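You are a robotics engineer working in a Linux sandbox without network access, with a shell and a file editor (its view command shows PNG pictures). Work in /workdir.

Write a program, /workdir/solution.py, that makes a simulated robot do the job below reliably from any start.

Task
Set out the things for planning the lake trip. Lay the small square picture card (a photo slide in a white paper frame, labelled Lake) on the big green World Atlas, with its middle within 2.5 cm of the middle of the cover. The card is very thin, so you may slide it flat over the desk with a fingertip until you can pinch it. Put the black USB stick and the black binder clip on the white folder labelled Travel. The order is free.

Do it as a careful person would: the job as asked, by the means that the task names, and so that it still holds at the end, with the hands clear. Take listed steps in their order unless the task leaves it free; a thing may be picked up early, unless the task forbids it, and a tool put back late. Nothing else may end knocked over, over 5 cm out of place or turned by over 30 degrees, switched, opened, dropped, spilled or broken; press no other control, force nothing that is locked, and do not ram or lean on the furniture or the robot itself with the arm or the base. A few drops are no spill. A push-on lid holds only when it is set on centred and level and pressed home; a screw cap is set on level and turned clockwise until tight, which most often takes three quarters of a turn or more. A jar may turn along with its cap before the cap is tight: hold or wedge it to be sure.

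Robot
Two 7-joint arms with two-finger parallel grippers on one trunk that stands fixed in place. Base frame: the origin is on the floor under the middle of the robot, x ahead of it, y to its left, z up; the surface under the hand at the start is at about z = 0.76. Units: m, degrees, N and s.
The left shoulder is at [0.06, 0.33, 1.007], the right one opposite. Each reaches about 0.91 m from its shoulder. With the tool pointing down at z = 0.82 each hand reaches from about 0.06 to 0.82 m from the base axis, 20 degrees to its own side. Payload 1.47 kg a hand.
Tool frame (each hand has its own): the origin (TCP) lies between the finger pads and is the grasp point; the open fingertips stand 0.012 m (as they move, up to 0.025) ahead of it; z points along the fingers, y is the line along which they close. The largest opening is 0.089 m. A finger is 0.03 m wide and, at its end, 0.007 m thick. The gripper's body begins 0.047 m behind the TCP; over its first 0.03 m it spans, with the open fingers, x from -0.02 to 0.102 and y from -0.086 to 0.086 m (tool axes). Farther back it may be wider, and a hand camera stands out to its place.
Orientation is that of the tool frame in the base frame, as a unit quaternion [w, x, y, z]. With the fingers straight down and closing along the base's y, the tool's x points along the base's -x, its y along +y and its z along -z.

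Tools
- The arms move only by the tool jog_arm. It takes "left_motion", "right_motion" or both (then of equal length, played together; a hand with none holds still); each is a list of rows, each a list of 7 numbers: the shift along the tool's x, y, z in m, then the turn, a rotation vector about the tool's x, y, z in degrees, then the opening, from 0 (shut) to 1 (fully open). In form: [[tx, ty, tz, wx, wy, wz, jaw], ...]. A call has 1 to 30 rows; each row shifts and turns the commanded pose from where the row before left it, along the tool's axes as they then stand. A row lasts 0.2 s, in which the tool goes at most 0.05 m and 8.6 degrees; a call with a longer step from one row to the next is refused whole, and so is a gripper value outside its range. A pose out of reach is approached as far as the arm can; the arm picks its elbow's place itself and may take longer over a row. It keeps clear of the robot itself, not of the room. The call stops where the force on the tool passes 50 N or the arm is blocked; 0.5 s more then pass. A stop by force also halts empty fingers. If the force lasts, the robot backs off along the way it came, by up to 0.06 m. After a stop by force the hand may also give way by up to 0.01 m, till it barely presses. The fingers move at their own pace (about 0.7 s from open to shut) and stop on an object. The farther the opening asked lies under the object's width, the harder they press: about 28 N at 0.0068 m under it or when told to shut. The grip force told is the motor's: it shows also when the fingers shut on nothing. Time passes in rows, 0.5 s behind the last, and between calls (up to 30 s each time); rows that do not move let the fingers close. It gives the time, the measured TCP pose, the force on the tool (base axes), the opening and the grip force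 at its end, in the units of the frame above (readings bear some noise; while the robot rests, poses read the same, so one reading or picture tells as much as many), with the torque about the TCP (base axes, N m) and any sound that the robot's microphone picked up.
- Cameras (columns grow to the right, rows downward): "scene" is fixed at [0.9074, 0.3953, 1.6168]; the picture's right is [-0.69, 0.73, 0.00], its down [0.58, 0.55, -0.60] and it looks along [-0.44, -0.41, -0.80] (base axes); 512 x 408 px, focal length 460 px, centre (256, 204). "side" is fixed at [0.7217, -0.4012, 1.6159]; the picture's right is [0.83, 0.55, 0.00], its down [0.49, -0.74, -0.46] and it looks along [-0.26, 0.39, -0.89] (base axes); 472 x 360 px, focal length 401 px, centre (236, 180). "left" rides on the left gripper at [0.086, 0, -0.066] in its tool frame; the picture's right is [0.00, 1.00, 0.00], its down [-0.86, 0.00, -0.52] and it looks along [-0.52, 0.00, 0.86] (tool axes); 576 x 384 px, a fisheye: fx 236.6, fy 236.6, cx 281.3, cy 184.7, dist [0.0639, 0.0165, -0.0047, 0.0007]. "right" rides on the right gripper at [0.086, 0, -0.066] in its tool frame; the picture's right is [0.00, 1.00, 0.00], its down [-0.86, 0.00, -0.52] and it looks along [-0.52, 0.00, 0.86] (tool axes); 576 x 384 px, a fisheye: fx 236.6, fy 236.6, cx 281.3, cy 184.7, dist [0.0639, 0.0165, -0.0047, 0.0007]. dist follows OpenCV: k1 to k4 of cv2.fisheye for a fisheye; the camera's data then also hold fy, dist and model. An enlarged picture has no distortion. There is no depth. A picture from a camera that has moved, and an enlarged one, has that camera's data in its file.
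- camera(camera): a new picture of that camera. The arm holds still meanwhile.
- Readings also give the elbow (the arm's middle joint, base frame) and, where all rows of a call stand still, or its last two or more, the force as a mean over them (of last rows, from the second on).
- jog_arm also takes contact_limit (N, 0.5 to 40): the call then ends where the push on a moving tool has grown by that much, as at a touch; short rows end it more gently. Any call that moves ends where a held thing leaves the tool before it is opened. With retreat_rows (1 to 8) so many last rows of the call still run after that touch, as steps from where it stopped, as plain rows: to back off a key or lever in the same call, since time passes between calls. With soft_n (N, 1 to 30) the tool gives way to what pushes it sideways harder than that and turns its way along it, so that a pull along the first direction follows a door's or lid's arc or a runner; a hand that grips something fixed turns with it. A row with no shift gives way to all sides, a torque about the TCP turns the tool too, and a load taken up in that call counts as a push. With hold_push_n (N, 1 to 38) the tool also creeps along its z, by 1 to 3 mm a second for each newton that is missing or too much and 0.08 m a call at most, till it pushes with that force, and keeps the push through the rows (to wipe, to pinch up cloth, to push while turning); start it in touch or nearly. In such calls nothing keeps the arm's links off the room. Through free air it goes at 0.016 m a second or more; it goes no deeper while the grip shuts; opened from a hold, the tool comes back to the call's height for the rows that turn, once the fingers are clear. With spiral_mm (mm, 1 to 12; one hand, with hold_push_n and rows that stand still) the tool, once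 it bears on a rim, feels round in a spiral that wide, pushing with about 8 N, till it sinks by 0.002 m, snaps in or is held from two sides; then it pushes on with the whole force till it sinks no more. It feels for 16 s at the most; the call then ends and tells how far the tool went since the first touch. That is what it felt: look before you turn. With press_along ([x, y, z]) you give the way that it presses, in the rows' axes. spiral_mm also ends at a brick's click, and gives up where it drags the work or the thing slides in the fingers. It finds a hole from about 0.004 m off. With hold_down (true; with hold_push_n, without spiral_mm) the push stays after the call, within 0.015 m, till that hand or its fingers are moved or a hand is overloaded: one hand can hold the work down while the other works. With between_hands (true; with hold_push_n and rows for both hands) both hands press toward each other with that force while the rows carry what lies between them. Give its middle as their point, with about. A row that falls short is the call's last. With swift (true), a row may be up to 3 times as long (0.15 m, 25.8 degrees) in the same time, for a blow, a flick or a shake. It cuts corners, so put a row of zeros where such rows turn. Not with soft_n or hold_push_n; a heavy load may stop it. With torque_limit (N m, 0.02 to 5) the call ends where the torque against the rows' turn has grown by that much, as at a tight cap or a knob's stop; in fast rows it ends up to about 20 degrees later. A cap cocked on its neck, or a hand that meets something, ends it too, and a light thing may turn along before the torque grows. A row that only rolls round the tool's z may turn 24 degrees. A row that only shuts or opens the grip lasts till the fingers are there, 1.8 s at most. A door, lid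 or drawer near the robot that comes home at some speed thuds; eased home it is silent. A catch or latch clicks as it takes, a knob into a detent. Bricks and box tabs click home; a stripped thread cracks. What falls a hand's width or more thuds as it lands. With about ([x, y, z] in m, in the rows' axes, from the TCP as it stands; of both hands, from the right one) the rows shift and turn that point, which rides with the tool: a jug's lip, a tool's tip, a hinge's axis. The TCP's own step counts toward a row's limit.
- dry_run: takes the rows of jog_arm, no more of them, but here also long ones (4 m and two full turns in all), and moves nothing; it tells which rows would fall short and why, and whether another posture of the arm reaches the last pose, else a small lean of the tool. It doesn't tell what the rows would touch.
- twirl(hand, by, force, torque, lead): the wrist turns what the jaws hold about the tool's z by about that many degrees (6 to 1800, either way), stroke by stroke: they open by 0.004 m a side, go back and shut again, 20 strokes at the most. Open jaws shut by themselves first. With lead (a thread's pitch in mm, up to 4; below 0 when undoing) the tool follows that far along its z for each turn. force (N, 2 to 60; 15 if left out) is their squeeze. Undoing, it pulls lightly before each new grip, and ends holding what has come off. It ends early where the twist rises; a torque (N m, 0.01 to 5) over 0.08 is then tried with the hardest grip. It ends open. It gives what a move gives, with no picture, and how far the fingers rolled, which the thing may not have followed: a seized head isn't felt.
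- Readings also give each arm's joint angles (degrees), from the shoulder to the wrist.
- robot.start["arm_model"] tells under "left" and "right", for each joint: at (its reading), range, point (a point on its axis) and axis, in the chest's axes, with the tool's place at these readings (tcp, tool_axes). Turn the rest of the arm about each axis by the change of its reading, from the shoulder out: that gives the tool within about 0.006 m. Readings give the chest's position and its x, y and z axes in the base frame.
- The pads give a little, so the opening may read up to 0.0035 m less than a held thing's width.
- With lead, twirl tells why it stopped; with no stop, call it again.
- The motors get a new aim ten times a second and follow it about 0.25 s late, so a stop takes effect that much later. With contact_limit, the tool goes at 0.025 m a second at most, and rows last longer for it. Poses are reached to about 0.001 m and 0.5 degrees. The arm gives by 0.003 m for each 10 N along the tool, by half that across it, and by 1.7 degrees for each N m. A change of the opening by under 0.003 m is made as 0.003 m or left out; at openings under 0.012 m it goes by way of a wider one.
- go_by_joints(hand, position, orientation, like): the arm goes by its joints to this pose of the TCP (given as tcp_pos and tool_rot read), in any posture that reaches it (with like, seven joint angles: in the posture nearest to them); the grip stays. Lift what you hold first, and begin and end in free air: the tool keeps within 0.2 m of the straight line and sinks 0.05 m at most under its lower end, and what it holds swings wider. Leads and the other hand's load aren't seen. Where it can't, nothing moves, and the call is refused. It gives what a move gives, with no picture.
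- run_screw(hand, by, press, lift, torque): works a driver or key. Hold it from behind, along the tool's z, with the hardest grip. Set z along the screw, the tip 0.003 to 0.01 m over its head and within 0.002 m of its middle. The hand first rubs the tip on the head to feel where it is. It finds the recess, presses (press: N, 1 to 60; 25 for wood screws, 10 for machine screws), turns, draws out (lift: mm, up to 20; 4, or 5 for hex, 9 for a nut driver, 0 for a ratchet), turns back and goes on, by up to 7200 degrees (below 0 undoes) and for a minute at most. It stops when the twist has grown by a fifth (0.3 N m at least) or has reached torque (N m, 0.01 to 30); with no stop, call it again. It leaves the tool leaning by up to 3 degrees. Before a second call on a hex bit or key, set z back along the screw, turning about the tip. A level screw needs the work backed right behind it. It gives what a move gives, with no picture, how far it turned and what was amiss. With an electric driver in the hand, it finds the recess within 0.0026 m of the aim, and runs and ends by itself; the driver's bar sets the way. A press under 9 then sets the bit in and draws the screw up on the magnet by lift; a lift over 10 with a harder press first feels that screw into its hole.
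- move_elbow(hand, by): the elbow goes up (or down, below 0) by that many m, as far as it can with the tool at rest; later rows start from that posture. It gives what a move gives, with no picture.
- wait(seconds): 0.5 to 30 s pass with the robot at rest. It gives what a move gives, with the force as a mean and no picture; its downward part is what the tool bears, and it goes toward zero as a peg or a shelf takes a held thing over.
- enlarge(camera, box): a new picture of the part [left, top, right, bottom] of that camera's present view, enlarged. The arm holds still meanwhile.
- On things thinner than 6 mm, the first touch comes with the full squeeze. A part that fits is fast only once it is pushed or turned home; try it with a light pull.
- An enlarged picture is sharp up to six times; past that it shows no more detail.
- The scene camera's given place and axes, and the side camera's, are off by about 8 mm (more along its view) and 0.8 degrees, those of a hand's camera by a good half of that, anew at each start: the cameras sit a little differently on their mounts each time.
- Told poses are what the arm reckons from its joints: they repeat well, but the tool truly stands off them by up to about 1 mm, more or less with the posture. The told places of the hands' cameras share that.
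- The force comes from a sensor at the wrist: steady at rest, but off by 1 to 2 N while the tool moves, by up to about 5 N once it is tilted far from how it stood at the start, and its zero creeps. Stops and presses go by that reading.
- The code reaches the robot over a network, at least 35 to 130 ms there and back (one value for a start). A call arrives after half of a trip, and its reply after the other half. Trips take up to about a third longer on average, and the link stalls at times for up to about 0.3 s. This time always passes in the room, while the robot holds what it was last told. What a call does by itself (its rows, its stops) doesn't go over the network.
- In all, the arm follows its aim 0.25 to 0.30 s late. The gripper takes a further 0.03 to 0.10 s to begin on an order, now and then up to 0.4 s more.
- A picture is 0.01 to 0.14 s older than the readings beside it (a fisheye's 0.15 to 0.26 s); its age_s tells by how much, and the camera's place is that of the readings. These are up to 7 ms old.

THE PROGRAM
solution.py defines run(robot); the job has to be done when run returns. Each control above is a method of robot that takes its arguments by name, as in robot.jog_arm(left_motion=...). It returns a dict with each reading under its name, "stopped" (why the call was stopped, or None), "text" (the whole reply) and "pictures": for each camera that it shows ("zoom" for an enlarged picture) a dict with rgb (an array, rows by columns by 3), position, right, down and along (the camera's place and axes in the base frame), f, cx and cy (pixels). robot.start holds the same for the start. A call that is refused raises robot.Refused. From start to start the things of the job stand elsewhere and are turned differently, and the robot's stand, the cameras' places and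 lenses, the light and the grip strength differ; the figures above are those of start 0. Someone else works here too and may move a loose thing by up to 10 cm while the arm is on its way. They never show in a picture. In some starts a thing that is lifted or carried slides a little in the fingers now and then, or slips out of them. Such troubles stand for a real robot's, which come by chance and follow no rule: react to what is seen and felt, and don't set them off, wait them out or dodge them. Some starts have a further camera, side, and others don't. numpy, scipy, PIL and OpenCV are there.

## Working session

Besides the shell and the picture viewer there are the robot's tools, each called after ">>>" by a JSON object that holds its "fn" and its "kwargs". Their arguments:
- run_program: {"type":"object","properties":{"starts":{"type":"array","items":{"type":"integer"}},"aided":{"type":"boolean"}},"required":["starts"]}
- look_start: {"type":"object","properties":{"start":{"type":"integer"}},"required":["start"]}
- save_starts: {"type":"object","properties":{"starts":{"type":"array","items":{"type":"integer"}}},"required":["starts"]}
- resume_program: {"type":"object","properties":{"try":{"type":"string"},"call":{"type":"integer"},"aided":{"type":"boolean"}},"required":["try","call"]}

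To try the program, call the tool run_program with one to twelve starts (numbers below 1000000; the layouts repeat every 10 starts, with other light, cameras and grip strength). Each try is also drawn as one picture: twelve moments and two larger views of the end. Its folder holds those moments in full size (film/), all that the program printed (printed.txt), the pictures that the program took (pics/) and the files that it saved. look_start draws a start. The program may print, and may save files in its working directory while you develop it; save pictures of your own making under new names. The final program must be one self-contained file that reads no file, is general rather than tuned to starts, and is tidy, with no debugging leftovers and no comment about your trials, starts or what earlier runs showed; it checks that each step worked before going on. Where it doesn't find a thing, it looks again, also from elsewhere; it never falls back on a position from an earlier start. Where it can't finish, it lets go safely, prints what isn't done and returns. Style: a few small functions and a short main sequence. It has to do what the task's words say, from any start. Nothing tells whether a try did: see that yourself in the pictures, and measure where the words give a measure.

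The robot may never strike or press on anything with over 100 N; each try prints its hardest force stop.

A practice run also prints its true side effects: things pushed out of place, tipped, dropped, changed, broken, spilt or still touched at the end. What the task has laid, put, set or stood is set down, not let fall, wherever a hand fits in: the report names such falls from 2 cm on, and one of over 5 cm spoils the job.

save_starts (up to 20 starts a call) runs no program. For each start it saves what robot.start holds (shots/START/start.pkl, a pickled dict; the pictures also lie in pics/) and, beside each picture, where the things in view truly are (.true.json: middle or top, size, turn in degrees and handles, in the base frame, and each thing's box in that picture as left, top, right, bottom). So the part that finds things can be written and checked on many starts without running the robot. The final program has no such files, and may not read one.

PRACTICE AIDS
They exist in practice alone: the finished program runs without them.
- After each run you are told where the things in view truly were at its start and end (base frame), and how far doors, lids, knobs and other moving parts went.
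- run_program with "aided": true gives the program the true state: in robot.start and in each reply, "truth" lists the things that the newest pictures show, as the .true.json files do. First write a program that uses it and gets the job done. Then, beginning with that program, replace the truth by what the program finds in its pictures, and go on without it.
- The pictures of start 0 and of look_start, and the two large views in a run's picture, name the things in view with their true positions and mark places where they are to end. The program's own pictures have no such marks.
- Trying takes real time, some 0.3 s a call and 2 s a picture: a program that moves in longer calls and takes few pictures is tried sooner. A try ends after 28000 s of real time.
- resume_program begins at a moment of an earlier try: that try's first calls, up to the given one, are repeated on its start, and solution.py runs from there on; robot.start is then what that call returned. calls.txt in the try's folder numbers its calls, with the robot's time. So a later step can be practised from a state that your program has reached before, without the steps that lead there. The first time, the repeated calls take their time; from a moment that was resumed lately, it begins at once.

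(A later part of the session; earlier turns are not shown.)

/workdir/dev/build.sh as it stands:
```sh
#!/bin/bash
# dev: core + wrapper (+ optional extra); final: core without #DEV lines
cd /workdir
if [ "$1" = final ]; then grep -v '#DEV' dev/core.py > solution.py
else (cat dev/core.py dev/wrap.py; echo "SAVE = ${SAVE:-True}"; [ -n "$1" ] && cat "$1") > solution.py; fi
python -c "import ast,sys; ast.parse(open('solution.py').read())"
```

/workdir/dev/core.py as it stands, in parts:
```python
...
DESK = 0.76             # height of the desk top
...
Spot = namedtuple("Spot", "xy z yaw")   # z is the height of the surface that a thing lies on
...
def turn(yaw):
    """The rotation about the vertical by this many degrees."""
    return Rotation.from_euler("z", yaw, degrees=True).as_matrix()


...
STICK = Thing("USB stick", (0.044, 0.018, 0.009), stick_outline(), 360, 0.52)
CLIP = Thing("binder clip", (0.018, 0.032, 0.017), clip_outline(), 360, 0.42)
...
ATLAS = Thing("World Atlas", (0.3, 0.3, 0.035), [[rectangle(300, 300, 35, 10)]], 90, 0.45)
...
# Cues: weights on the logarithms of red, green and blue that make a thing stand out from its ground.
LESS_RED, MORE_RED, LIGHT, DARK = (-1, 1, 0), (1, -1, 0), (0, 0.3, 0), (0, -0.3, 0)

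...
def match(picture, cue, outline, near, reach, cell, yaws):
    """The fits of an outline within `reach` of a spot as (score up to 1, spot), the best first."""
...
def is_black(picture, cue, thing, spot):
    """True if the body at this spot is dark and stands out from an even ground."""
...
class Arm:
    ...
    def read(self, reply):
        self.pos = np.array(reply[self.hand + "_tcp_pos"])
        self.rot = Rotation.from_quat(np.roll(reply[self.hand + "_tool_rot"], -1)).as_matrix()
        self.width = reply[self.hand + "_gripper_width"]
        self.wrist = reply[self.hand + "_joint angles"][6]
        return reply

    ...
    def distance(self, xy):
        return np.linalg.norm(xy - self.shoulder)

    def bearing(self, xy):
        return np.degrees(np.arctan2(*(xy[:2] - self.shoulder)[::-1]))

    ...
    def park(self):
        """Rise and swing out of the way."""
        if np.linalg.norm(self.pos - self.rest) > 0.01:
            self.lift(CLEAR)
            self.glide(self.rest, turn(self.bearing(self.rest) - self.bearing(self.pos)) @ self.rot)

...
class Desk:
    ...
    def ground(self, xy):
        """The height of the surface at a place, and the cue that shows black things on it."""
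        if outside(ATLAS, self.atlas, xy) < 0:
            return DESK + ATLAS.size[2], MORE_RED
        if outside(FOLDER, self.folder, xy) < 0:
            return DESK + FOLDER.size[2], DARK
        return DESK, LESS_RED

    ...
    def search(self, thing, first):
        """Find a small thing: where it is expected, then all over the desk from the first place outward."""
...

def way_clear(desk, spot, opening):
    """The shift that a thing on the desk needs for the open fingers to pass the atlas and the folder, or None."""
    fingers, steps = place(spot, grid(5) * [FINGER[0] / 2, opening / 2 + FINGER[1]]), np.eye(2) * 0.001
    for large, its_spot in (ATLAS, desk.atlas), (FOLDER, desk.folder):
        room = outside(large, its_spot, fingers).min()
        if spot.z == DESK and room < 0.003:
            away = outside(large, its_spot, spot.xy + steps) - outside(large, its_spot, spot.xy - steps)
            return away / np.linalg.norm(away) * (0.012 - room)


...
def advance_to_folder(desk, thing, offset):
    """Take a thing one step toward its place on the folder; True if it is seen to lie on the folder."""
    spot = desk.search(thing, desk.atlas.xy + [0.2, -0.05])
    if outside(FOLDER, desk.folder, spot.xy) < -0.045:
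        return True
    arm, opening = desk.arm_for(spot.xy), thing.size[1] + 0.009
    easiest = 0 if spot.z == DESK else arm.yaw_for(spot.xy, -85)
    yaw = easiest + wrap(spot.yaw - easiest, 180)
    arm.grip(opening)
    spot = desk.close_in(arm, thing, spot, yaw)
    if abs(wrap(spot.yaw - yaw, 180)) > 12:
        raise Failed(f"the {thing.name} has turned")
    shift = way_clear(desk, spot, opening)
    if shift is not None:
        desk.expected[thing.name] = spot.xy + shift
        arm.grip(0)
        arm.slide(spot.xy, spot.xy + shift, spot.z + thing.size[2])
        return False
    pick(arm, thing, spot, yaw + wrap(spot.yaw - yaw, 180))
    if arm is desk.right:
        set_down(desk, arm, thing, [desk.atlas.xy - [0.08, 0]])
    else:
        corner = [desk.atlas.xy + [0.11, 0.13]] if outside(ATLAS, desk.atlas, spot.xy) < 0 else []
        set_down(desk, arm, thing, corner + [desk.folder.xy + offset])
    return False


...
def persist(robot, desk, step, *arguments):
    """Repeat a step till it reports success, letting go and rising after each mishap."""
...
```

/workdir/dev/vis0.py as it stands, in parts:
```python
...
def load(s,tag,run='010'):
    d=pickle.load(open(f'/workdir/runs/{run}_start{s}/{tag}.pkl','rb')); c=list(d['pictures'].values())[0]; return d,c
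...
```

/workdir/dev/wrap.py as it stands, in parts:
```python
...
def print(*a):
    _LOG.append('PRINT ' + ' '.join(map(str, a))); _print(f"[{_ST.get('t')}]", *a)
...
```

View /workdir/runs/017_start53/film.png

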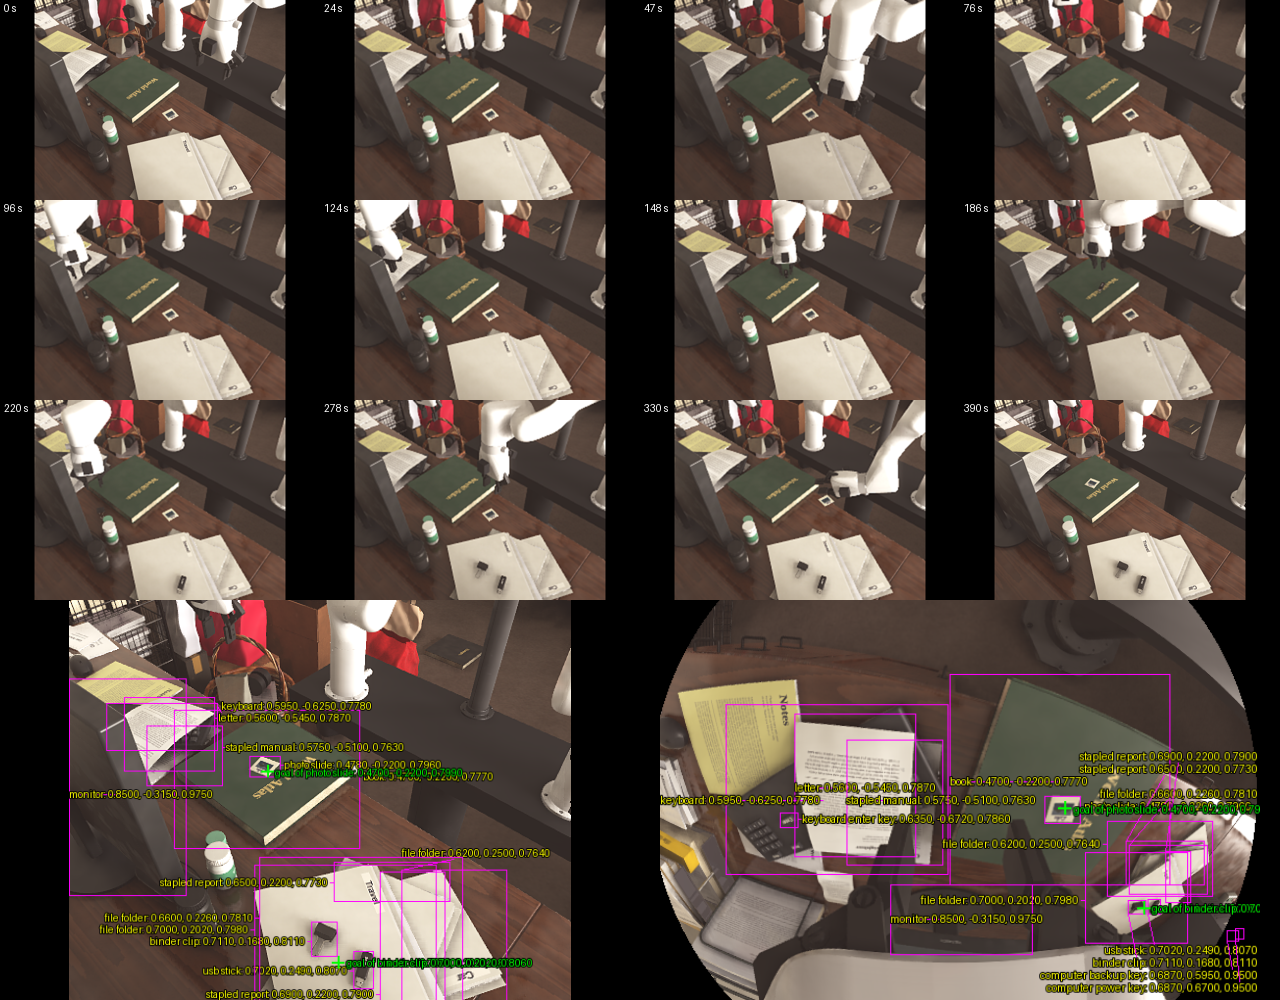

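```bash
cd /workdir; sed -n 99,125p runs/017_start53/log.txt | cut -c1-170; python - <<'E'
import pickle,cv2,numpy as np
ims=[]
for n in (22,23,24):
    r=pickle.load(open(f'runs/017_start53/p{n:03d}.pkl','rb'))
    im=list(r['pictures'].values())[0]['rgb']
    ims.append(cv2.resize(im,(int(im.shape[1]*420/im.shape[0]),420)))
cv2.imwrite('/tmp/v.png',np.hstack(ims)[:,:,::-1])
E
```

```text
101 t=176.6 L move<set_down<advance_to_folder p=[ 0.5026 -0.1428  0.8444] F=[-0.4 -0.3  0.4] w=0.0 q=[29, 44, 26, 78, -21, 61, -108] STOP stopped in row 7 (left hand): th
PRINT Trying again: stopped in row 7 (left hand): the held thing left the tool
102 t=177.9 L lift<let_go p=[ 0.502  -0.1425  0.9303] F=[-0.8  0.   0.2] w=0.0 q=[29, 40, 28, 71, -19, 72, -110]
103 t=179.3 L move<hover<search p=[ 0.503  -0.1435  0.9299] F=[-0.4 -0.5  0.4] w=0.0 q=[26, 42, 33, 69, -22, 75, -139]
   LOC pic22 USB stick score=0.50 xy=[ 0.532  -0.1635] z=0.795 yaw=181
   LOC pic22 USB stick score=0.49 xy=[ 0.4802 -0.1673] z=0.795 yaw=203
   LOC pic22 USB stick score=0.48 xy=[ 0.5177 -0.1635] z=0.795 yaw=357
   LOC pic22 USB stick (weak) score=0.44 xy=[ 0.5019 -0.1624] z=0.795 yaw=176
106 t=181.6 L move<hover<search p=[ 0.5025 -0.1428  0.9602] F=[-0.2 -0.1  0.9] w=0.0 q=[27, 42, 33, 64, -21, 80, -140]
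   LOC pic23 USB stick score=0.55 xy=[ 0.5317 -0.1638] z=0.795 yaw=183
   black [0.61 0.15 0.56]
   LOC pic23 USB stick score=0.57 xy=[ 0.4676 -0.1726] z=0.795 yaw=26
   black [-0.2   0.1   0.23]
   LOC pic23 binder clip (weak) score=0.36 xy=[ 0.462 -0.174] z=0.795 yaw=116
109 t=184.7 L grip<advance_to_folder p=[ 0.5023 -0.1427  0.9594] F=[-0.3 -0.1  0.2] w=0.0267 q=[27, 42, 33, 64, -21, 80, -140]
110 t=186.5 L move<hover<close_in p=[ 0.4681 -0.1722  0.9295] F=[-0.3 -0.2  0.6] w=0.0267 q=[34, 40, 26, 70, -18, 74, -94]
111 t=189.5 L move<hover<close_in p=[ 0.468  -0.173   0.8707] F=[-0.3 -0.2  0.5] w=0.0267 q=[34, 43, 26, 75, -19, 66, -93]
   LOC pic24 USB stick score=0.52 xy=[ 0.4659 -0.1729] z=0.795 yaw=26
   black [-0.18  0.13  0.18]
   LOC pic24 binder clip (weak) score=0.36 xy=[ 0.4617 -0.1743] z=0.795 yaw=292
114 t=195.6 L touch<pick<advance_to_folder p=[ 0.4659 -0.1733  0.8208] F=[-0.4 -0.3  0.4] w=0.0267 q=[34, 46, 25, 78, -20, 60, -92]
115 t=196.7 L grip<pick<advance_to_folder p=[ 0.4658 -0.1733  0.8208] F=[-0.2 -0.5  0.5] w=0.0182 q=[34, 46, 25, 78, -20, 60, -92]
116 t=197.7 L move<set_down<advance_to_folder p=[ 0.4659 -0.1736  0.8448] F=[-0.8  0.2  0.1] w=0.0182 q=[34, 45, 25, 77, -20, 63, -92]
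117 t=199.6 L move<set_down<advance_to_folder p=[ 0.5785 -0.0888  0.8436] F=[-0.1  0.   0.5] w=0.0182 q=[20, 49, 30, 72, -25, 64, -137]
118 t=203.2 L move<set_down<advance_to_folder p=[0.6941 0.2452 0.8416] F=[-0.2 -0.6  0.5] w=0.0182 q=[-8, 43, 23, 80, -17, 61, -141]
119 t=205.6 L touch<set_down<advance_to_folder p=[0.6946 0.246  0.8288] F=[0.1 0.2 0.9] w=0.0182 q=[-8, 44, 22, 80, -17, 60, -140] STOP stopped in row 8 (left hand): the 
120 t=206.6 L grip<set_down<advance_to_folder p=[0.6945 0.246  0.8287] F=[-0.1  0.1  0.5] w=0.034 q=[-8, 44, 22, 80, -17, 60, -140]
```

View /tmp/v.png

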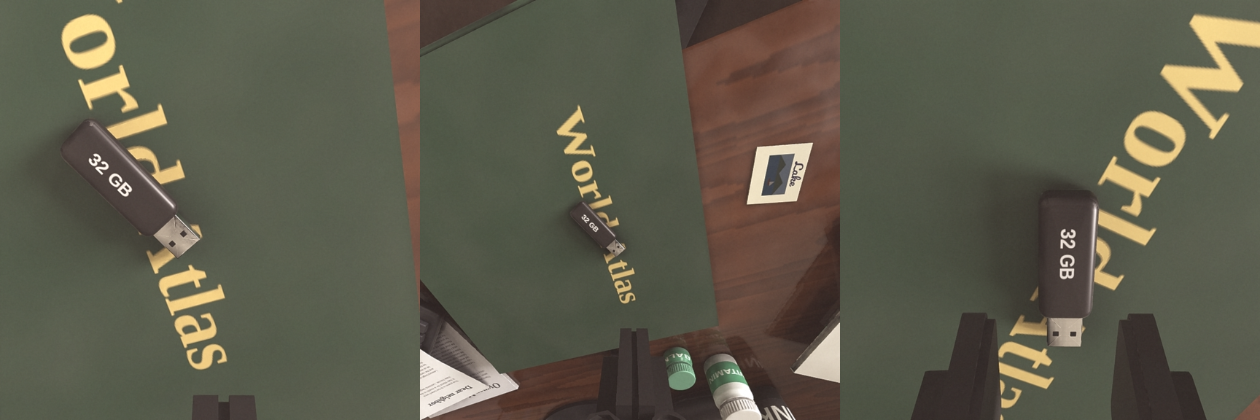

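```bash
cd /workdir; cat > dev/cue.py <<'E'
import re,glob,pickle,sys,numpy as np
from multiprocessing import Pool
src=open('/workdir/dev/core.py').read()
def note(*a): pass
exec(src)
arr=lambda s:np.array(s.split(),float)
cases=[]
for f in sorted(glob.glob('/workdir/runs/01[3-9]_*/log.txt')):
    L=open(f).read().split('\n')
    for i,l in enumerate(L[:-1]):
        m=re.search(r'LOC pic(\d+) (USB stick|binder clip) score=(\S+) xy=\[(.*?)\] z=0.795',l)
        b=re.search(r'black \[(.*?)\]',L[i+1])
        if m and b:
            v=arr(b[1])
            if v[0]<0.2 and 0.015<v[1]<0.5 and v[2]<0.75: cases.append((f[:-7]+'p%03d.pkl'%int(m[1]),m[2],arr(m[4]),float(m[3])))
CUES=[(1,-1,0),(0.7,-1,0.3),(0.55,-1,0.45),(0.4,-1,0.6),(0.55,-1.1,0.45)]
def one(c):
    f,name,xy,s0=c
    try: r=pickle.load(open(f,'rb'))
    except Exception: return None
    pic=list(r['pictures'].values())[0]
    th=STICK if name.startswith('USB') else CLIP
    other=CLIP if th is STICK else STICK
    out=[]
    for cue in CUES:
        def best(t,xy,reach):
            s,sp=next(match(pic,cue,t.outline,Spot(xy,0.795,0),reach,0.0007,np.arange(0,360,4)))
            return next(match(pic,cue,t.outline,sp,0.0021,0.00035,sp.yaw+4*np.linspace(-1,1,9)))
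        s,sp=best(th,xy,0.012); ro,_=best(other,sp.xy,0.012)
        out.append((s,ro,is_black(pic,cue,th,sp)))
    return f.split('/')[-2]+'/'+f[-7:-4],name,s0,np.array(out,float)
if __name__=='__main__':
    cv2.setNumThreads(1)
    R=[r for r in Pool().map(one,cases) if r]
    np.set_printoptions(precision=2,suppress=True,linewidth=200)
    for name in 'USB stick','binder clip':
        v=[r for r in R if r[1]==name]; A=np.array([r[3] for r in v])
        print(name,len(v)); print(' score pct',np.percentile(A[:,:,0],[0,10,50],axis=0).T.tolist().__repr__()[:0]); print(np.percentile(A[:,:,0],[0,10,50],axis=0)); print(' rival max',A[:,:,1].max(0),'min margin',(A[:,:,0]-A[:,:,1]).min(0),'black',A[:,:,2].mean(0))
        for r in sorted(v,key=lambda r:r[3][0,0])[:5]: print('  ',r[0],r[2],r[3][:,0])
E
nproc; time python dev/cue.py
```

```text
2
USB stick 56
 score pct 
[[0.53 0.55 0.55 0.55 0.47]
 [0.59 0.64 0.65 0.64 0.55]
 [0.72 0.71 0.71 0.71 0.65]]
 rival max [0.45 0.44 0.44 0.43 0.45] min margin [0.15 0.19 0.19 0.19 0.1 ] black [1. 1. 1. 1. 1.]
   017_start53/024 0.52 [0.53 0.63 0.67 0.69 0.61]
   015_start33/017 0.55 [0.54 0.62 0.65 0.67 0.54]
   015_start33/018 0.58 [0.56 0.69 0.7  0.71 0.6 ]
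   015_start32/015 0.59 [0.56 0.56 0.55 0.55 0.47]
   017_start53/023 0.57 [0.56 0.55 0.61 0.63 0.51]
binder clip 45
 score pct 
[[0.41 0.45 0.44 0.41 0.41]
 [0.5  0.48 0.48 0.47 0.43]
 [0.58 0.58 0.58 0.57 0.55]]
 rival max [0.5  0.5  0.5  0.49 0.51] min margin [-0.07  0.03  0.06  0.04  0.  ] black [1. 1. 1. 1. 1.]
   017_start52/025 0.49 [0.41 0.45 0.46 0.45 0.42]
   013_start38/024 0.55 [0.42 0.45 0.45 0.45 0.41]
   013_start31/023 0.44 [0.42 0.49 0.51 0.53 0.52]
   013_start38/025 0.54 [0.45 0.46 0.45 0.44 0.43]
   017_start57/021 0.55 [0.5  0.55 0.56 0.56 0.57]
real	1m44.968s
user	2m52.871s
sys	0m31.148s
```

```bash
cd /workdir; cp dev/core.py dev/core_v3.py; python - <<'E'
s=open('dev/core.py').read()
def rep(a,b):
    global s
    assert s.count(a)==1,a
    s=s.replace(a,b)
rep("LESS_RED, MORE_RED, LIGHT, DARK = (-1, 1, 0), (1, -1, 0), (0, 0.3, 0), (0, -0.3, 0)",
    "LESS_RED, MORE_RED, LESS_GREEN = (-1, 1, 0), (1, -1, 0), (0.6, -1, 0.4)\nLIGHT, DARK = (0, 0.3, 0), (0, -0.3, 0)")
rep("return DESK + ATLAS.size[2], MORE_RED","return DESK + ATLAS.size[2], LESS_GREEN")
open('dev/core.py','w').write(s)
E
cat > dev/x3.py <<'E'

_pose = Arm.pose
def _leaning_pose(self, xy, z, yaw):
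    global EASY_REACH
    EASY_REACH = 0.59
    try: return _pose(self, xy, z, yaw)
    finally: EASY_REACH = 0.66
Arm.pose = _leaning_pose
def _run(robot):
    desk = Desk(robot)
    persist(robot, desk, get_ready)
    print(persist(robot, desk, advance_to_folder, STICK, [0, 0.04]), persist(robot, desk, advance_to_folder, CLIP, [0, -0.04]))
    desk.left.park(); desk.right.park()
E
dev/build.sh dev/x3.py
```

```text
(no output)
```

>>> {"fn": "run_program", "kwargs": {"starts": [7,8,6], "aided": true}}

```text
start 7: the program ran to its end; ended at 369 s after 237 calls; force stops 0; side effects: none; picture: runs/018_start7/film.png
truly, at the start (base frame, m): photo slide middle [0.608, 0.008, 0.761], turned -6.0 degrees; book middle [0.47, -0.22, 0.777], turned -90.0 degrees; usb stick middle [0.709, -0.266, 0.764], turned 78.0 degrees; file folder middle [0.7, 0.202, 0.798], turned 58.0 degrees; binder clip middle [0.672, -0.193, 0.768], turned -124.0 degrees; stapled report middle [0.65, 0.22, 0.773], turned -70.0 degrees; file folder middle [0.66, 0.226, 0.781], turned 14.0 degrees; file folder middle [0.62, 0.25, 0.764], turned -30.0 degrees; stapled report middle [0.69, 0.22, 0.79], turned -30.0 degrees; lid middle [0.725, -0.07, 0.844], turned -90.0 degrees; lid middle [0.69, -0.13, 0.799], turned -90.0 degrees; balm jar middle [0.69, -0.13, 0.781], turned -90.0 degrees; monitor middle [0.85, -0.315, 0.975], turned -88.0 degrees; stapled manual middle [0.575, -0.51, 0.763], turned -82.0 degrees; vitamin bottle middle [0.725, -0.07, 0.804], turned -90.0 degrees; letter middle [0.56, -0.545, 0.787], its own corners [[0.423, -0.468, 0.79], [0.451, -0.655, 0.77], [0.697, -0.622, 0.789], [0.668, -0.435, 0.766]], 100% lying open
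truly, at the end (base frame, m): photo slide middle [0.608, 0.008, 0.761], turned -6.0 degrees; book middle [0.47, -0.22, 0.777], turned -90.0 degrees; usb stick middle [0.75, -0.272, 0.764], turned 71.0 degrees; file folder middle [0.7, 0.202, 0.798], turned 58.0 degrees; binder clip middle [0.714, 0.166, 0.811], turned -76.0 degrees; letter middle [0.56, -0.545, 0.787], its own corners [[0.423, -0.468, 0.79], [0.451, -0.655, 0.77], [0.697, -0.622, 0.789], [0.668, -0.435, 0.766]], 100% lying open; computer eject key middle [0.687, 0.58, 1.003], slid to -0.0 (shut 0.0, open 0.003); stapled manual middle [0.575, -0.51, 0.763], turned -82.0 degrees; computer backup key middle [0.687, 0.595, 0.95], slid to -0.0 (shut 0.0, open 0.003); keyboard middle [0.595, -0.625, 0.778], turned -52.0 degrees; file folder middle [0.62, 0.25, 0.764], turned -30.0 degrees; computer power key middle [0.687, 0.67, 0.95], slid to -0.0 (shut 0.0, open 0.003); disc tray middle [0.745, 0.63, 1.031], slid to 0.0 (shut 0.0, open 0.14); file folder middle [0.66, 0.226, 0.781], turned 14.0 degrees; stapled report middle [0.65, 0.22, 0.773], turned -70.0 degrees; keyboard enter key middle [0.635, -0.672, 0.786], slid to -0.0 (shut 0.0, open 0.003)
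truly, parts that move: computer eject key slides from 0 (shut) to 3 (open) mm: -0 at the start, -0 to -0 on the way, -0 at the end; computer backup key slides from 0 (shut) to 3 (open) mm: -0 at the start, -0 to -0 on the way, -0 at the end; computer power key slides from 0 (shut) to 3 (open) mm: -0 at the start, -0 to -0 on the way, -0 at the end; disc tray slides from 0 (shut) to 140 (open) mm: 0 at the start, 0 to 0 on the way, 0 at the end; keyboard enter key slides from 0 (shut) to 3 (open) mm: -0 at the start, -0 to -0 on the way, -0 at the end; keyboard print key slides from 0 (shut) to 3 (open) mm: -0 at the start, -0 to -0 on the way, -0 at the end; monitor power key slides from 0 (shut) to 3 (open) mm: -0 at the start, -0 to -0 on the way, -0 at the end; telephone talk key slides from 0 (shut) to 3 (open) mm: -0 at the start, -0 to -0 on the way, -0 at the end
[88.0] Trying again: the USB stick is not in the grip
[107.4] Trying again: the USB stick is not in the grip
[127.2] Trying again: the USB stick is not in the grip
[146.0] Trying again: the USB stick is not in the grip
[212.0] Trying again: the USB stick is no longer under the hand
[227.8] Trying again: the USB stick is no longer under the hand
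[245.2] Trying again: the USB stick is no longer under the hand
[259.9] Trying again: the USB stick is no longer under the hand
[278.6] Trying again: the USB stick is no longer under the hand
[293.2] Trying again: the USB stick is no longer under the hand
[366.2] False True

start 8: the program ran to its end; ended at 390 s after 258 calls; force stops 0; side effects: none; picture: runs/018_start8/film.png
truly, at the start (base frame, m): photo slide middle [0.402, 0.008, 0.761], turned -153.0 degrees; book middle [0.47, -0.22, 0.777], turned -90.0 degrees; usb stick middle [0.713, -0.347, 0.764], turned -78.0 degrees; file folder middle [0.7, 0.202, 0.798], turned 58.0 degrees; binder clip middle [0.67, -0.22, 0.768], turned -70.0 degrees; stapled report middle [0.65, 0.22, 0.773], turned -70.0 degrees; file folder middle [0.66, 0.226, 0.781], turned 14.0 degrees; file folder middle [0.62, 0.25, 0.764], turned -30.0 degrees; stapled report middle [0.69, 0.22, 0.79], turned -30.0 degrees; lid middle [0.725, -0.07, 0.844], turned -90.0 degrees; vitamin bottle middle [0.725, -0.07, 0.804], turned -90.0 degrees; lid middle [0.69, -0.13, 0.799], turned -90.0 degrees; lid middle [0.82, -0.01, 0.879], turned -90.0 degrees; balm jar middle [0.69, -0.13, 0.781], turned -90.0 degrees; ink bottle middle [0.82, -0.01, 0.821], turned -90.0 degrees; letter middle [0.56, -0.545, 0.787], its own corners [[0.423, -0.468, 0.79], [0.451, -0.655, 0.77], [0.697, -0.622, 0.789], [0.668, -0.435, 0.766]], 100% lying open
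truly, at the end (base frame, m): photo slide middle [0.402, 0.008, 0.761], turned -153.0 degrees; book middle [0.47, -0.22, 0.777], turned -90.0 degrees; usb stick middle [0.743, -0.342, 0.764], turned -77.0 degrees; file folder middle [0.7, 0.202, 0.798], turned 58.0 degrees; binder clip middle [0.714, 0.171, 0.811], turned -75.0 degrees; letter middle [0.56, -0.545, 0.787], its own corners [[0.423, -0.468, 0.79], [0.451, -0.655, 0.77], [0.697, -0.622, 0.789], [0.668, -0.435, 0.766]], 100% lying open; computer eject key middle [0.687, 0.58, 1.003], slid to -0.0 (shut 0.0, open 0.003); stapled manual middle [0.575, -0.51, 0.763], turned -82.0 degrees; computer backup key middle [0.687, 0.595, 0.95], slid to -0.0 (shut 0.0, open 0.003); keyboard middle [0.595, -0.625, 0.778], turned -52.0 degrees; file folder middle [0.62, 0.25, 0.764], turned -30.0 degrees; computer power key middle [0.687, 0.67, 0.95], slid to -0.0 (shut 0.0, open 0.003); disc tray middle [0.745, 0.63, 1.031], slid to 0.0 (shut 0.0, open 0.14); file folder middle [0.66, 0.226, 0.781], turned 14.0 degrees; stapled report middle [0.65, 0.22, 0.773], turned -70.0 degrees; keyboard enter key middle [0.635, -0.672, 0.786], slid to -0.0 (shut 0.0, open 0.003)
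truly, parts that move: computer eject key slides from 0 (shut) to 3 (open) mm: -0 at the start, -0 to -0 on the way, -0 at the end; computer backup key slides from 0 (shut) to 3 (open) mm: -0 at the start, -0 to -0 on the way, -0 at the end; computer power key slides from 0 (shut) to 3 (open) mm: -0 at the start, -0 to -0 on the way, -0 at the end; keyboard enter key slides from 0 (shut) to 3 (open) mm: -0 at the start, -0 to -0 on the way, -0 at the end; disc tray slides from 0 (shut) to 140 (open) mm: 0 at the start, 0 to 0 on the way, 0 at the end; keyboard print key slides from 0 (shut) to 3 (open) mm: -0 at the start, -0 to -0 on the way, -0 at the end; monitor power key slides from 0 (shut) to 3 (open) mm: -0 at the start, -0 to -0 on the way, -0 at the end; keyboard sleep key slides from 0 (shut) to 3 (open) mm: -0 at the start, -0 to -0 on the way, -0 at the end
[76.9] Trying again: the USB stick is not in the grip
[95.5] Trying again: the USB stick is no longer under the hand
[108.5] Trying again: the USB stick is no longer under the hand
[128.3] Trying again: the USB stick is no longer under the hand
[145.4] Trying again: the USB stick is no longer under the hand
[164.6] Trying again: the USB stick is no longer under the hand
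[178.1] Trying again: the USB stick is no longer under the hand
[239.6] Trying again: the USB stick is no longer under the hand
[257.7] Trying again: the USB stick is no longer under the hand
[311.5] Trying again: the USB stick is no longer under the hand
[387.3] False True

start 6: the program ran to its end; ended at 166 s after 102 calls; force stops 0; side effects: none; picture: runs/018_start6/film.png
truly, at the start (base frame, m): photo slide middle [0.496, 0.108, 0.761], turned -125.0 degrees; book middle [0.47, -0.12, 0.777], turned -90.0 degrees; usb stick middle [0.694, -0.144, 0.764], turned -53.0 degrees; file folder middle [0.7, 0.302, 0.798], turned 58.0 degrees; binder clip middle [0.656, 0.07, 0.768], turned -77.0 degrees; file folder middle [0.62, 0.35, 0.764], turned -30.0 degrees; stapled report middle [0.65, 0.32, 0.773], turned -70.0 degrees; file folder middle [0.66, 0.326, 0.781], turned 14.0 degrees; stapled report middle [0.69, 0.32, 0.79], turned -30.0 degrees; lid middle [0.725, 0.03, 0.844], turned -90.0 degrees; lid middle [0.69, -0.03, 0.799], turned -90.0 degrees; vitamin bottle middle [0.725, 0.03, 0.804], turned -90.0 degrees; balm jar middle [0.69, -0.03, 0.781], turned -90.0 degrees; stapled manual middle [0.575, -0.41, 0.763], turned -82.0 degrees; monitor middle [0.85, -0.215, 0.975], turned -88.0 degrees; lid middle [0.82, 0.09, 0.879], turned -90.0 degrees
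truly, at the end (base frame, m): photo slide middle [0.496, 0.108, 0.761], turned -125.0 degrees; book middle [0.47, -0.12, 0.777], turned -90.0 degrees; usb stick middle [0.702, 0.347, 0.807], turned 32.0 degrees; file folder middle [0.7, 0.302, 0.798], turned 58.0 degrees; binder clip middle [0.697, 0.221, 0.811], turned -69.0 degrees; letter middle [0.56, -0.445, 0.787], its own corners [[0.423, -0.368, 0.79], [0.451, -0.555, 0.77], [0.697, -0.522, 0.789], [0.668, -0.335, 0.766]], 100% lying open; stapled manual middle [0.575, -0.41, 0.763], turned -82.0 degrees; keyboard middle [0.595, -0.525, 0.778], turned -52.0 degrees; file folder middle [0.62, 0.35, 0.764], turned -30.0 degrees; keyboard enter key middle [0.635, -0.572, 0.786], slid to -0.0 (shut 0.0, open 0.003); file folder middle [0.66, 0.326, 0.781], turned 14.0 degrees; stapled report middle [0.65, 0.32, 0.773], turned -70.0 degrees; computer eject key middle [0.687, 0.68, 1.003], slid to -0.0 (shut 0.0, open 0.003); stapled report middle [0.69, 0.32, 0.79], turned -30.0 degrees; legal pad middle [0.52, -0.68, 0.763], turned 10.0 degrees; computer backup key middle [0.687, 0.695, 0.95], slid to -0.0 (shut 0.0, open 0.003)
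truly, parts that move: computer eject key slides from 0 (shut) to 3 (open) mm: -0 at the start, -0 to -0 on the way, -0 at the end; keyboard enter key slides from 0 (shut) to 3 (open) mm: -0 at the start, -0 to -0 on the way, -0 at the end; computer backup key slides from 0 (shut) to 3 (open) mm: -0 at the start, -0 to -0 on the way, -0 at the end; keyboard print key slides from 0 (shut) to 3 (open) mm: -0 at the start, -0 to -0 on the way, -0 at the end; telephone talk key slides from 0 (shut) to 3 (open) mm: -0 at the start, -0 to -0 on the way, -0 at the end; telephone erase key slides from 0 (shut) to 3 (open) mm: -0 at the start, -0 to -0 on the way, -0 at the end
[157.7] Trying again: stopped in row 9 (left hand): the held thing left the tool
[162.3] True True
```

```bash
cd /workdir; for s in 7 8; do echo == $s; grep -E "LOC.*USB|black|PRINT|REFUSED|pick|close_in" runs/018_start$s/log.txt | cut -c1-165 | head -34; done
```

```text
== 7
   LOC pic13 USB stick score=0.71 xy=[ 0.7068 -0.2734] z=0.760 yaw=78 ERR=[-0.7 -0.6] 0
   black [-0.17  0.17  0.14]
48 t=72.8 R move<hover<close_in p=[ 0.6994 -0.2744  0.9329] F=[-0.4 -0.2 -0.1] w=0.027 q=[-3, 26, 10, 93, -6, 48, 111]
49 t=77.9 R move<hover<close_in p=[ 0.7012 -0.2732  0.8387] F=[-0.4 -0.2  0.1] w=0.027 q=[-2, 33, 8, 98, -7, 35, 112]
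   LOC pic14 USB stick score=0.76 xy=[ 0.7072 -0.2731] z=0.760 yaw=78 ERR=[-0.3 -0.2] 0
   black [-0.07  0.15  0.25]
52 t=84.3 R touch<pick<advance_to_folder p=[ 0.7029 -0.2734  0.7897] F=[-0.2 -0.5  0.6] w=0.027 q=[-1, 38, 7, 99, -8, 30, 112] STOP stopped in row 20 (right hand): t
53 t=85.1 R lift<pick<advance_to_folder p=[ 0.7029 -0.2735  0.7918] F=[-0.3 -0.4  0. ] w=0.027 q=[-1, 38, 7, 99, -8, 30, 112]
54 t=86.1 R grip<pick<advance_to_folder p=[ 0.7027 -0.2737  0.7917] F=[-0.4 -0.5 -0.1] w=0.0209 q=[-1, 38, 7, 99, -8, 30, 112]
55 t=86.9 R touch<pick<advance_to_folder p=[ 0.7012 -0.2738  0.79  ] F=[-0.4 -0.4 -0.1] w=0.0209 q=[-1, 38, 7, 99, -8, 30, 112]
56 t=88.0 R grip<pick<advance_to_folder p=[ 0.7011 -0.2738  0.7897] F=[-0.5 -0.5 -0.1] w=0.0 q=[-1, 38, 7, 99, -8, 30, 112] STOP stopped in row 1 (right hand): the h
PRINT Trying again: the USB stick is not in the grip
   LOC pic15 USB stick score=0.81 xy=[ 0.7229 -0.2755] z=0.760 yaw=79 ERR=[ 0.2 -0.6] -1
   black [-0.2   0.16  0.16]
62 t=95.8 R move<hover<close_in p=[ 0.7156 -0.2762  0.9342] F=[-0.4 -0.4  0.2] w=0.027 q=[-3, 26, 9, 93, -5, 44, 109]
63 t=100.2 R move<hover<close_in p=[ 0.7155 -0.2769  0.8396] F=[-0.6 -0.5  0.1] w=0.027 q=[-1, 34, 6, 98, -7, 31, 110]
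   LOC pic16 USB stick score=0.77 xy=[ 0.7229 -0.2755] z=0.760 yaw=80 ERR=[ 0.2 -0.6] 0
   black [-0.16  0.16  0.23]
66 t=106.2 R touch<pick<advance_to_folder p=[ 0.7156 -0.2769  0.7917] F=[-0.4 -0.4  0.2] w=0.027 q=[-1, 38, 6, 99, -7, 25, 109]
67 t=107.4 R grip<pick<advance_to_folder p=[ 0.7157 -0.277   0.7918] F=[-0.5 -0.5  0. ] w=0.0 q=[-1, 38, 6, 99, -7, 25, 109]
PRINT Trying again: the USB stick is not in the grip
   LOC pic17 USB stick score=0.76 xy=[ 0.7415 -0.2783] z=0.760 yaw=78 ERR=[-0.  -0.5] 0
   black [-0.06  0.06  0.1 ]
73 t=115.5 R move<hover<close_in p=[ 0.7325 -0.2789  0.9361] F=[-0.5 -0.7  0.4] w=0.027 q=[-1, 27, 7, 94, -5, 38, 110]
74 t=119.9 R move<hover<close_in p=[ 0.7316 -0.2796  0.8397] F=[-0.6 -0.5  0.2] w=0.027 q=[-1, 35, 6, 98, -8, 26, 112]
   LOC pic18 USB stick score=0.71 xy=[ 0.7411 -0.2787] z=0.760 yaw=78 ERR=[-0.4 -0.8] 0
   black [-0.01  0.03  0.22]
77 t=126.0 R touch<pick<advance_to_folder p=[ 0.7326 -0.2786  0.7936] F=[-0.5 -0.5  0. ] w=0.027 q=[-1, 40, 5, 98, -8, 21, 112]
78 t=127.2 R grip<pick<advance_to_folder p=[ 0.7319 -0.2788  0.7938] F=[-3.8 -0.1  2.4] w=0.0 q=[-1, 40, 6, 98, -8, 21, 111]
PRINT Trying again: the USB stick is not in the grip
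   LOC pic19 USB stick score=0.62 xy=[ 0.744  -0.2783] z=0.760 yaw=81 ERR=[-1.3  0.7] -3
   black [-0.08  0.01  0.07]
   LOC pic19 USB stick score=0.54 xy=[ 0.7471 -0.265 ] z=0.760 yaw=257 ERR=[ 1.8 14. ] 173
   black [-0.06  0.02  0.09]
== 8
   LOC pic13 USB stick score=0.77 xy=[ 0.7093 -0.3406] z=0.760 yaw=282 ERR=[-2.2 -0.4] 0
   black [-0.29  0.21  0.1 ]
46 t=65.5 R move<hover<close_in p=[ 0.7036 -0.341   0.9336] F=[-0.3  0.1  0.2] w=0.0266 q=[4, 26, -6, 93, 3, 48, -105]
47 t=70.0 R move<hover<close_in p=[ 0.7033 -0.3412  0.8382] F=[0.  0.  0.1] w=0.0266 q=[3, 33, -4, 98, 4, 35, -105]
   LOC pic14 USB stick score=0.80 xy=[ 0.7104 -0.3406] z=0.760 yaw=282 ERR=[-1.2 -0.4] 0
   black [-0.27  0.19  0.16]
50 t=75.9 R touch<pick<advance_to_folder p=[ 0.7044 -0.3398  0.7893] F=[-0.1  0.   0.4] w=0.0266 q=[2, 38, -4, 99, 4, 30, -106]
51 t=76.9 R grip<pick<advance_to_folder p=[ 0.7039 -0.3395  0.7896] F=[-0.2 -0.1 -0.3] w=0.0 q=[2, 38, -4, 99, 4, 29, -106]
PRINT Trying again: the USB stick is not in the grip
   LOC pic15 USB stick score=0.67 xy=[ 0.7401 -0.3354] z=0.760 yaw=284 ERR=[-1.3 -0.2] 1
   black [-0.18 -0.01  0.1 ]
   LOC pic15 USB stick score=0.51 xy=[ 0.7405 -0.3497] z=0.760 yaw=106 ERR=[ -1.  -14.5] -177
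   LOC pic15 USB stick (weak) score=0.31 xy=[ 0.7369 -0.3245] z=0.760 yaw=284 ERR=[-4.5 10.7] 1
   LOC pic16 USB stick score=0.59 xy=[ 0.7377 -0.3357] z=0.760 yaw=287 ERR=[-3.8 -0.5] 4
   black [-0.2   0.05  0.1 ]
60 t=89.9 R move<hover<close_in p=[ 0.7291 -0.3364  0.9347] F=[-0.2  0.1  0. ] w=0.0266 q=[2, 27, -4, 93, 2, 40, -108]
61 t=94.4 R move<hover<close_in p=[ 0.7287 -0.3352  0.8406] F=[-0.1  0.3 -0.2] w=0.0266 q=[1, 34, -2, 98, 2, 27, -109]
   LOC pic17 USB stick score=0.70 xy=[ 0.7405 -0.335 ] z=0.760 yaw=283 ERR=[-1.   0.2] 0
   black [-0.2  -0.    0.09]
   LOC pic17 USB stick (weak) score=0.40 xy=[ 0.7426 -0.3483] z=0.760 yaw=104 ERR=[  1.1 -13.1] 1
PRINT Trying again: the USB stick is no longer under the hand
   LOC pic18 USB stick score=0.66 xy=[ 0.7401 -0.3347] z=0.760 yaw=283 ERR=[-1.3  0.5] 0
   black [-0.21  0.02  0.1 ]
69 t=103.1 R move<hover<close_in p=[ 0.7315 -0.3356  0.9347] F=[ 0.2  0.2 -0.3] w=0.0266 q=[2, 27, -4, 94, 2, 39, -105]
70 t=107.5 R move<hover<close_in p=[ 0.7312 -0.3339  0.8406] F=[ 0.1  0.4 -0.1] w=0.0266 q=[2, 34, -2, 98, 2, 27, -105]
   LOC pic19 USB stick score=0.67 xy=[ 0.7404 -0.335 ] z=0.760 yaw=283 ERR=[-1.   0.2] 0
   black [-0.23 -0.01  0.11]
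   LOC pic19 USB stick (weak) score=0.45 xy=[ 0.7429 -0.3479] z=0.760 yaw=104 ERR=[  1.5 -12.8] 1
PRINT Trying again: the USB stick is no longer under the hand
   LOC pic20 USB stick score=0.67 xy=[ 0.7401 -0.335 ] z=0.760 yaw=284 ERR=[-1.3  0.2] 1
   black [-0.18 -0.01  0.12]
   LOC pic20 USB stick (weak) score=0.46 xy=[ 0.7415 -0.3473] z=0.760 yaw=100 ERR=[  0.1 -12.1] -3
   LOC pic21 USB stick score=0.62 xy=[ 0.7394 -0.335 ] z=0.760 yaw=283 ERR=[-2.   0.2] 0
   black [-0.23  0.01  0.08]
```

```bash
cd /workdir; python - <<'E'
import pickle,cv2,numpy as np
rows=[]
for s,ns in ((7,(14,18,19)),(8,(14,15,17))):
    ims=[]
    for n in ns:
        r=pickle.load(open(f'runs/018_start{s}/p{n:03d}.pkl','rb'))
        im=list(r['pictures'].values())[0]['rgb']
        ims.append(cv2.resize(im,(440,400)))
    rows.append(np.hstack(ims))
cv2.imwrite('/tmp/v.png',np.vstack(rows)[:,:,::-1])
E
grep -h "grip<pick" runs/01[3-7]_*/log.txt | grep -E " R " | sed 's/.*p=/p=/' | cut -c1-62 | sort -t'[' -k2 | tail -12
```

```text
p=[ 0.6653 -0.3342  0.787 ] F=[ 0.4 -0.3 -0.2] w=0.0179 q=[-5,
p=[ 0.6702 -0.1717  0.7864] F=[-0.3 -0.5  0.9] w=0.0319 q=[11,
p=[ 0.6708 -0.1706  0.7876] F=[ 0.2 -0.2  0.2] w=0.0318 q=[11,
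p=[ 0.69   -0.1389  0.7867] F=[0.  0.2 0.1] w=0.018 q=[16, 49,
p=[ 0.6909 -0.1384  0.7872] F=[ 0.1 -0.3  0. ] w=0.0179 q=[16,
p=[ 0.704  -0.2721  0.7867] F=[0.2 0.1 0.2] w=0.018 q=[7, 46, 
p=[ 0.7068 -0.2744  0.7857] F=[-0.1 -0.1  0.2] w=0.0179 q=[-1,
p=[ 0.7074 -0.275   0.7867] F=[ 0.1 -0.3  2. ] w=0.0179 q=[-1,
p=[ 0.7095 -0.339   0.7872] F=[-0.2  0.2 -0.6] w=0.0179 q=[2, 
p=[ 0.7098 -0.3405  0.7865] F=[-0.1 -0.1  0.5] w=0.0179 q=[2, 
p=[ 0.7122 -0.3291  0.7868] F=[-0.3  0.2  0.4] w=0.018 q=[2, 4
p=[ 0.7123 -0.3307  0.7877] F=[-0.2  0.  -0.2] w=0.0179 q=[2, 
```

View /tmp/v.png

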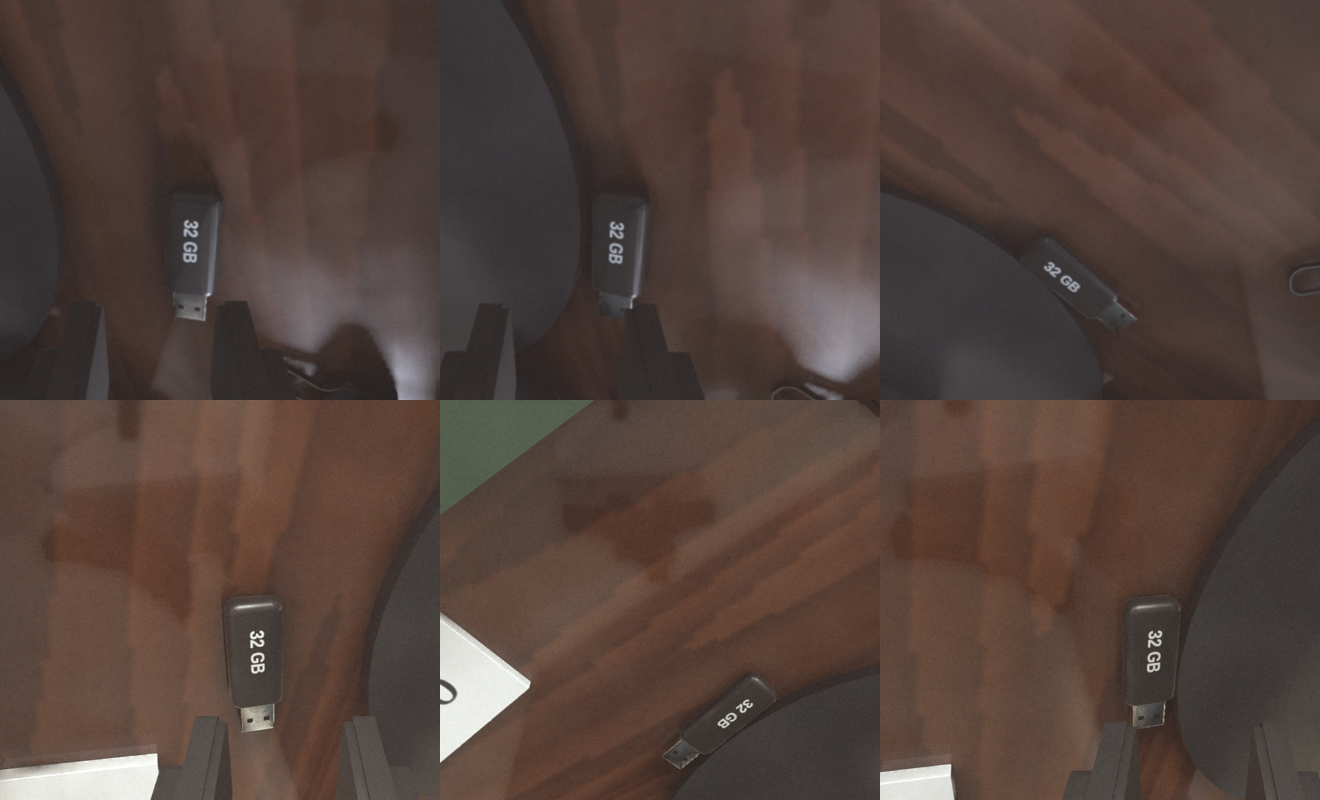

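```bash
cd /workdir; python - <<'E'
s=open('dev/core.py').read()
def rep(a,b):
    global s
    assert s.count(a)==1,a
    s=s.replace(a,b)
rep('''def way_clear(desk, spot, opening):
    """The shift that a thing on the desk needs for the open fingers to pass the atlas and the folder, or None."""
''','''def shift_needed(desk, arm, spot, opening):
    """The shift that lets upright, open fingers reach a thing and pass the atlas and the folder, or None."""
    if arm.distance(spot.xy) > EASY_REACH + 0.01:
        return (EASY_REACH - 0.01 - arm.distance(spot.xy)) * turn(arm.bearing(spot.xy))[:2, 0]
''')
rep("shift = way_clear(desk, spot, opening)","shift = shift_needed(desk, arm, spot, opening)")
open('dev/core.py','w').write(s)
E
cat > dev/x3.py <<'E'

def _short(f):
    def g(*a):
        global EASY_REACH
        arm = [x for x in a if isinstance(x, Arm)][0]
        EASY_REACH = 0.61 if arm.hand == "right" else 0.66
        try: return f(*a)
        finally: EASY_REACH = 0.66
    return g
Arm.pose = _short(Arm.pose); shift_needed = _short(shift_needed)
def _run(robot):
    desk = Desk(robot)
    persist(robot, desk, get_ready)
    print(persist(robot, desk, advance_to_folder, STICK, [0, 0.04]), persist(robot, desk, advance_to_folder, CLIP, [0, -0.04]))
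    desk.left.park(); desk.right.park()
E
dev/build.sh dev/x3.py
```

```text
(no output)
```

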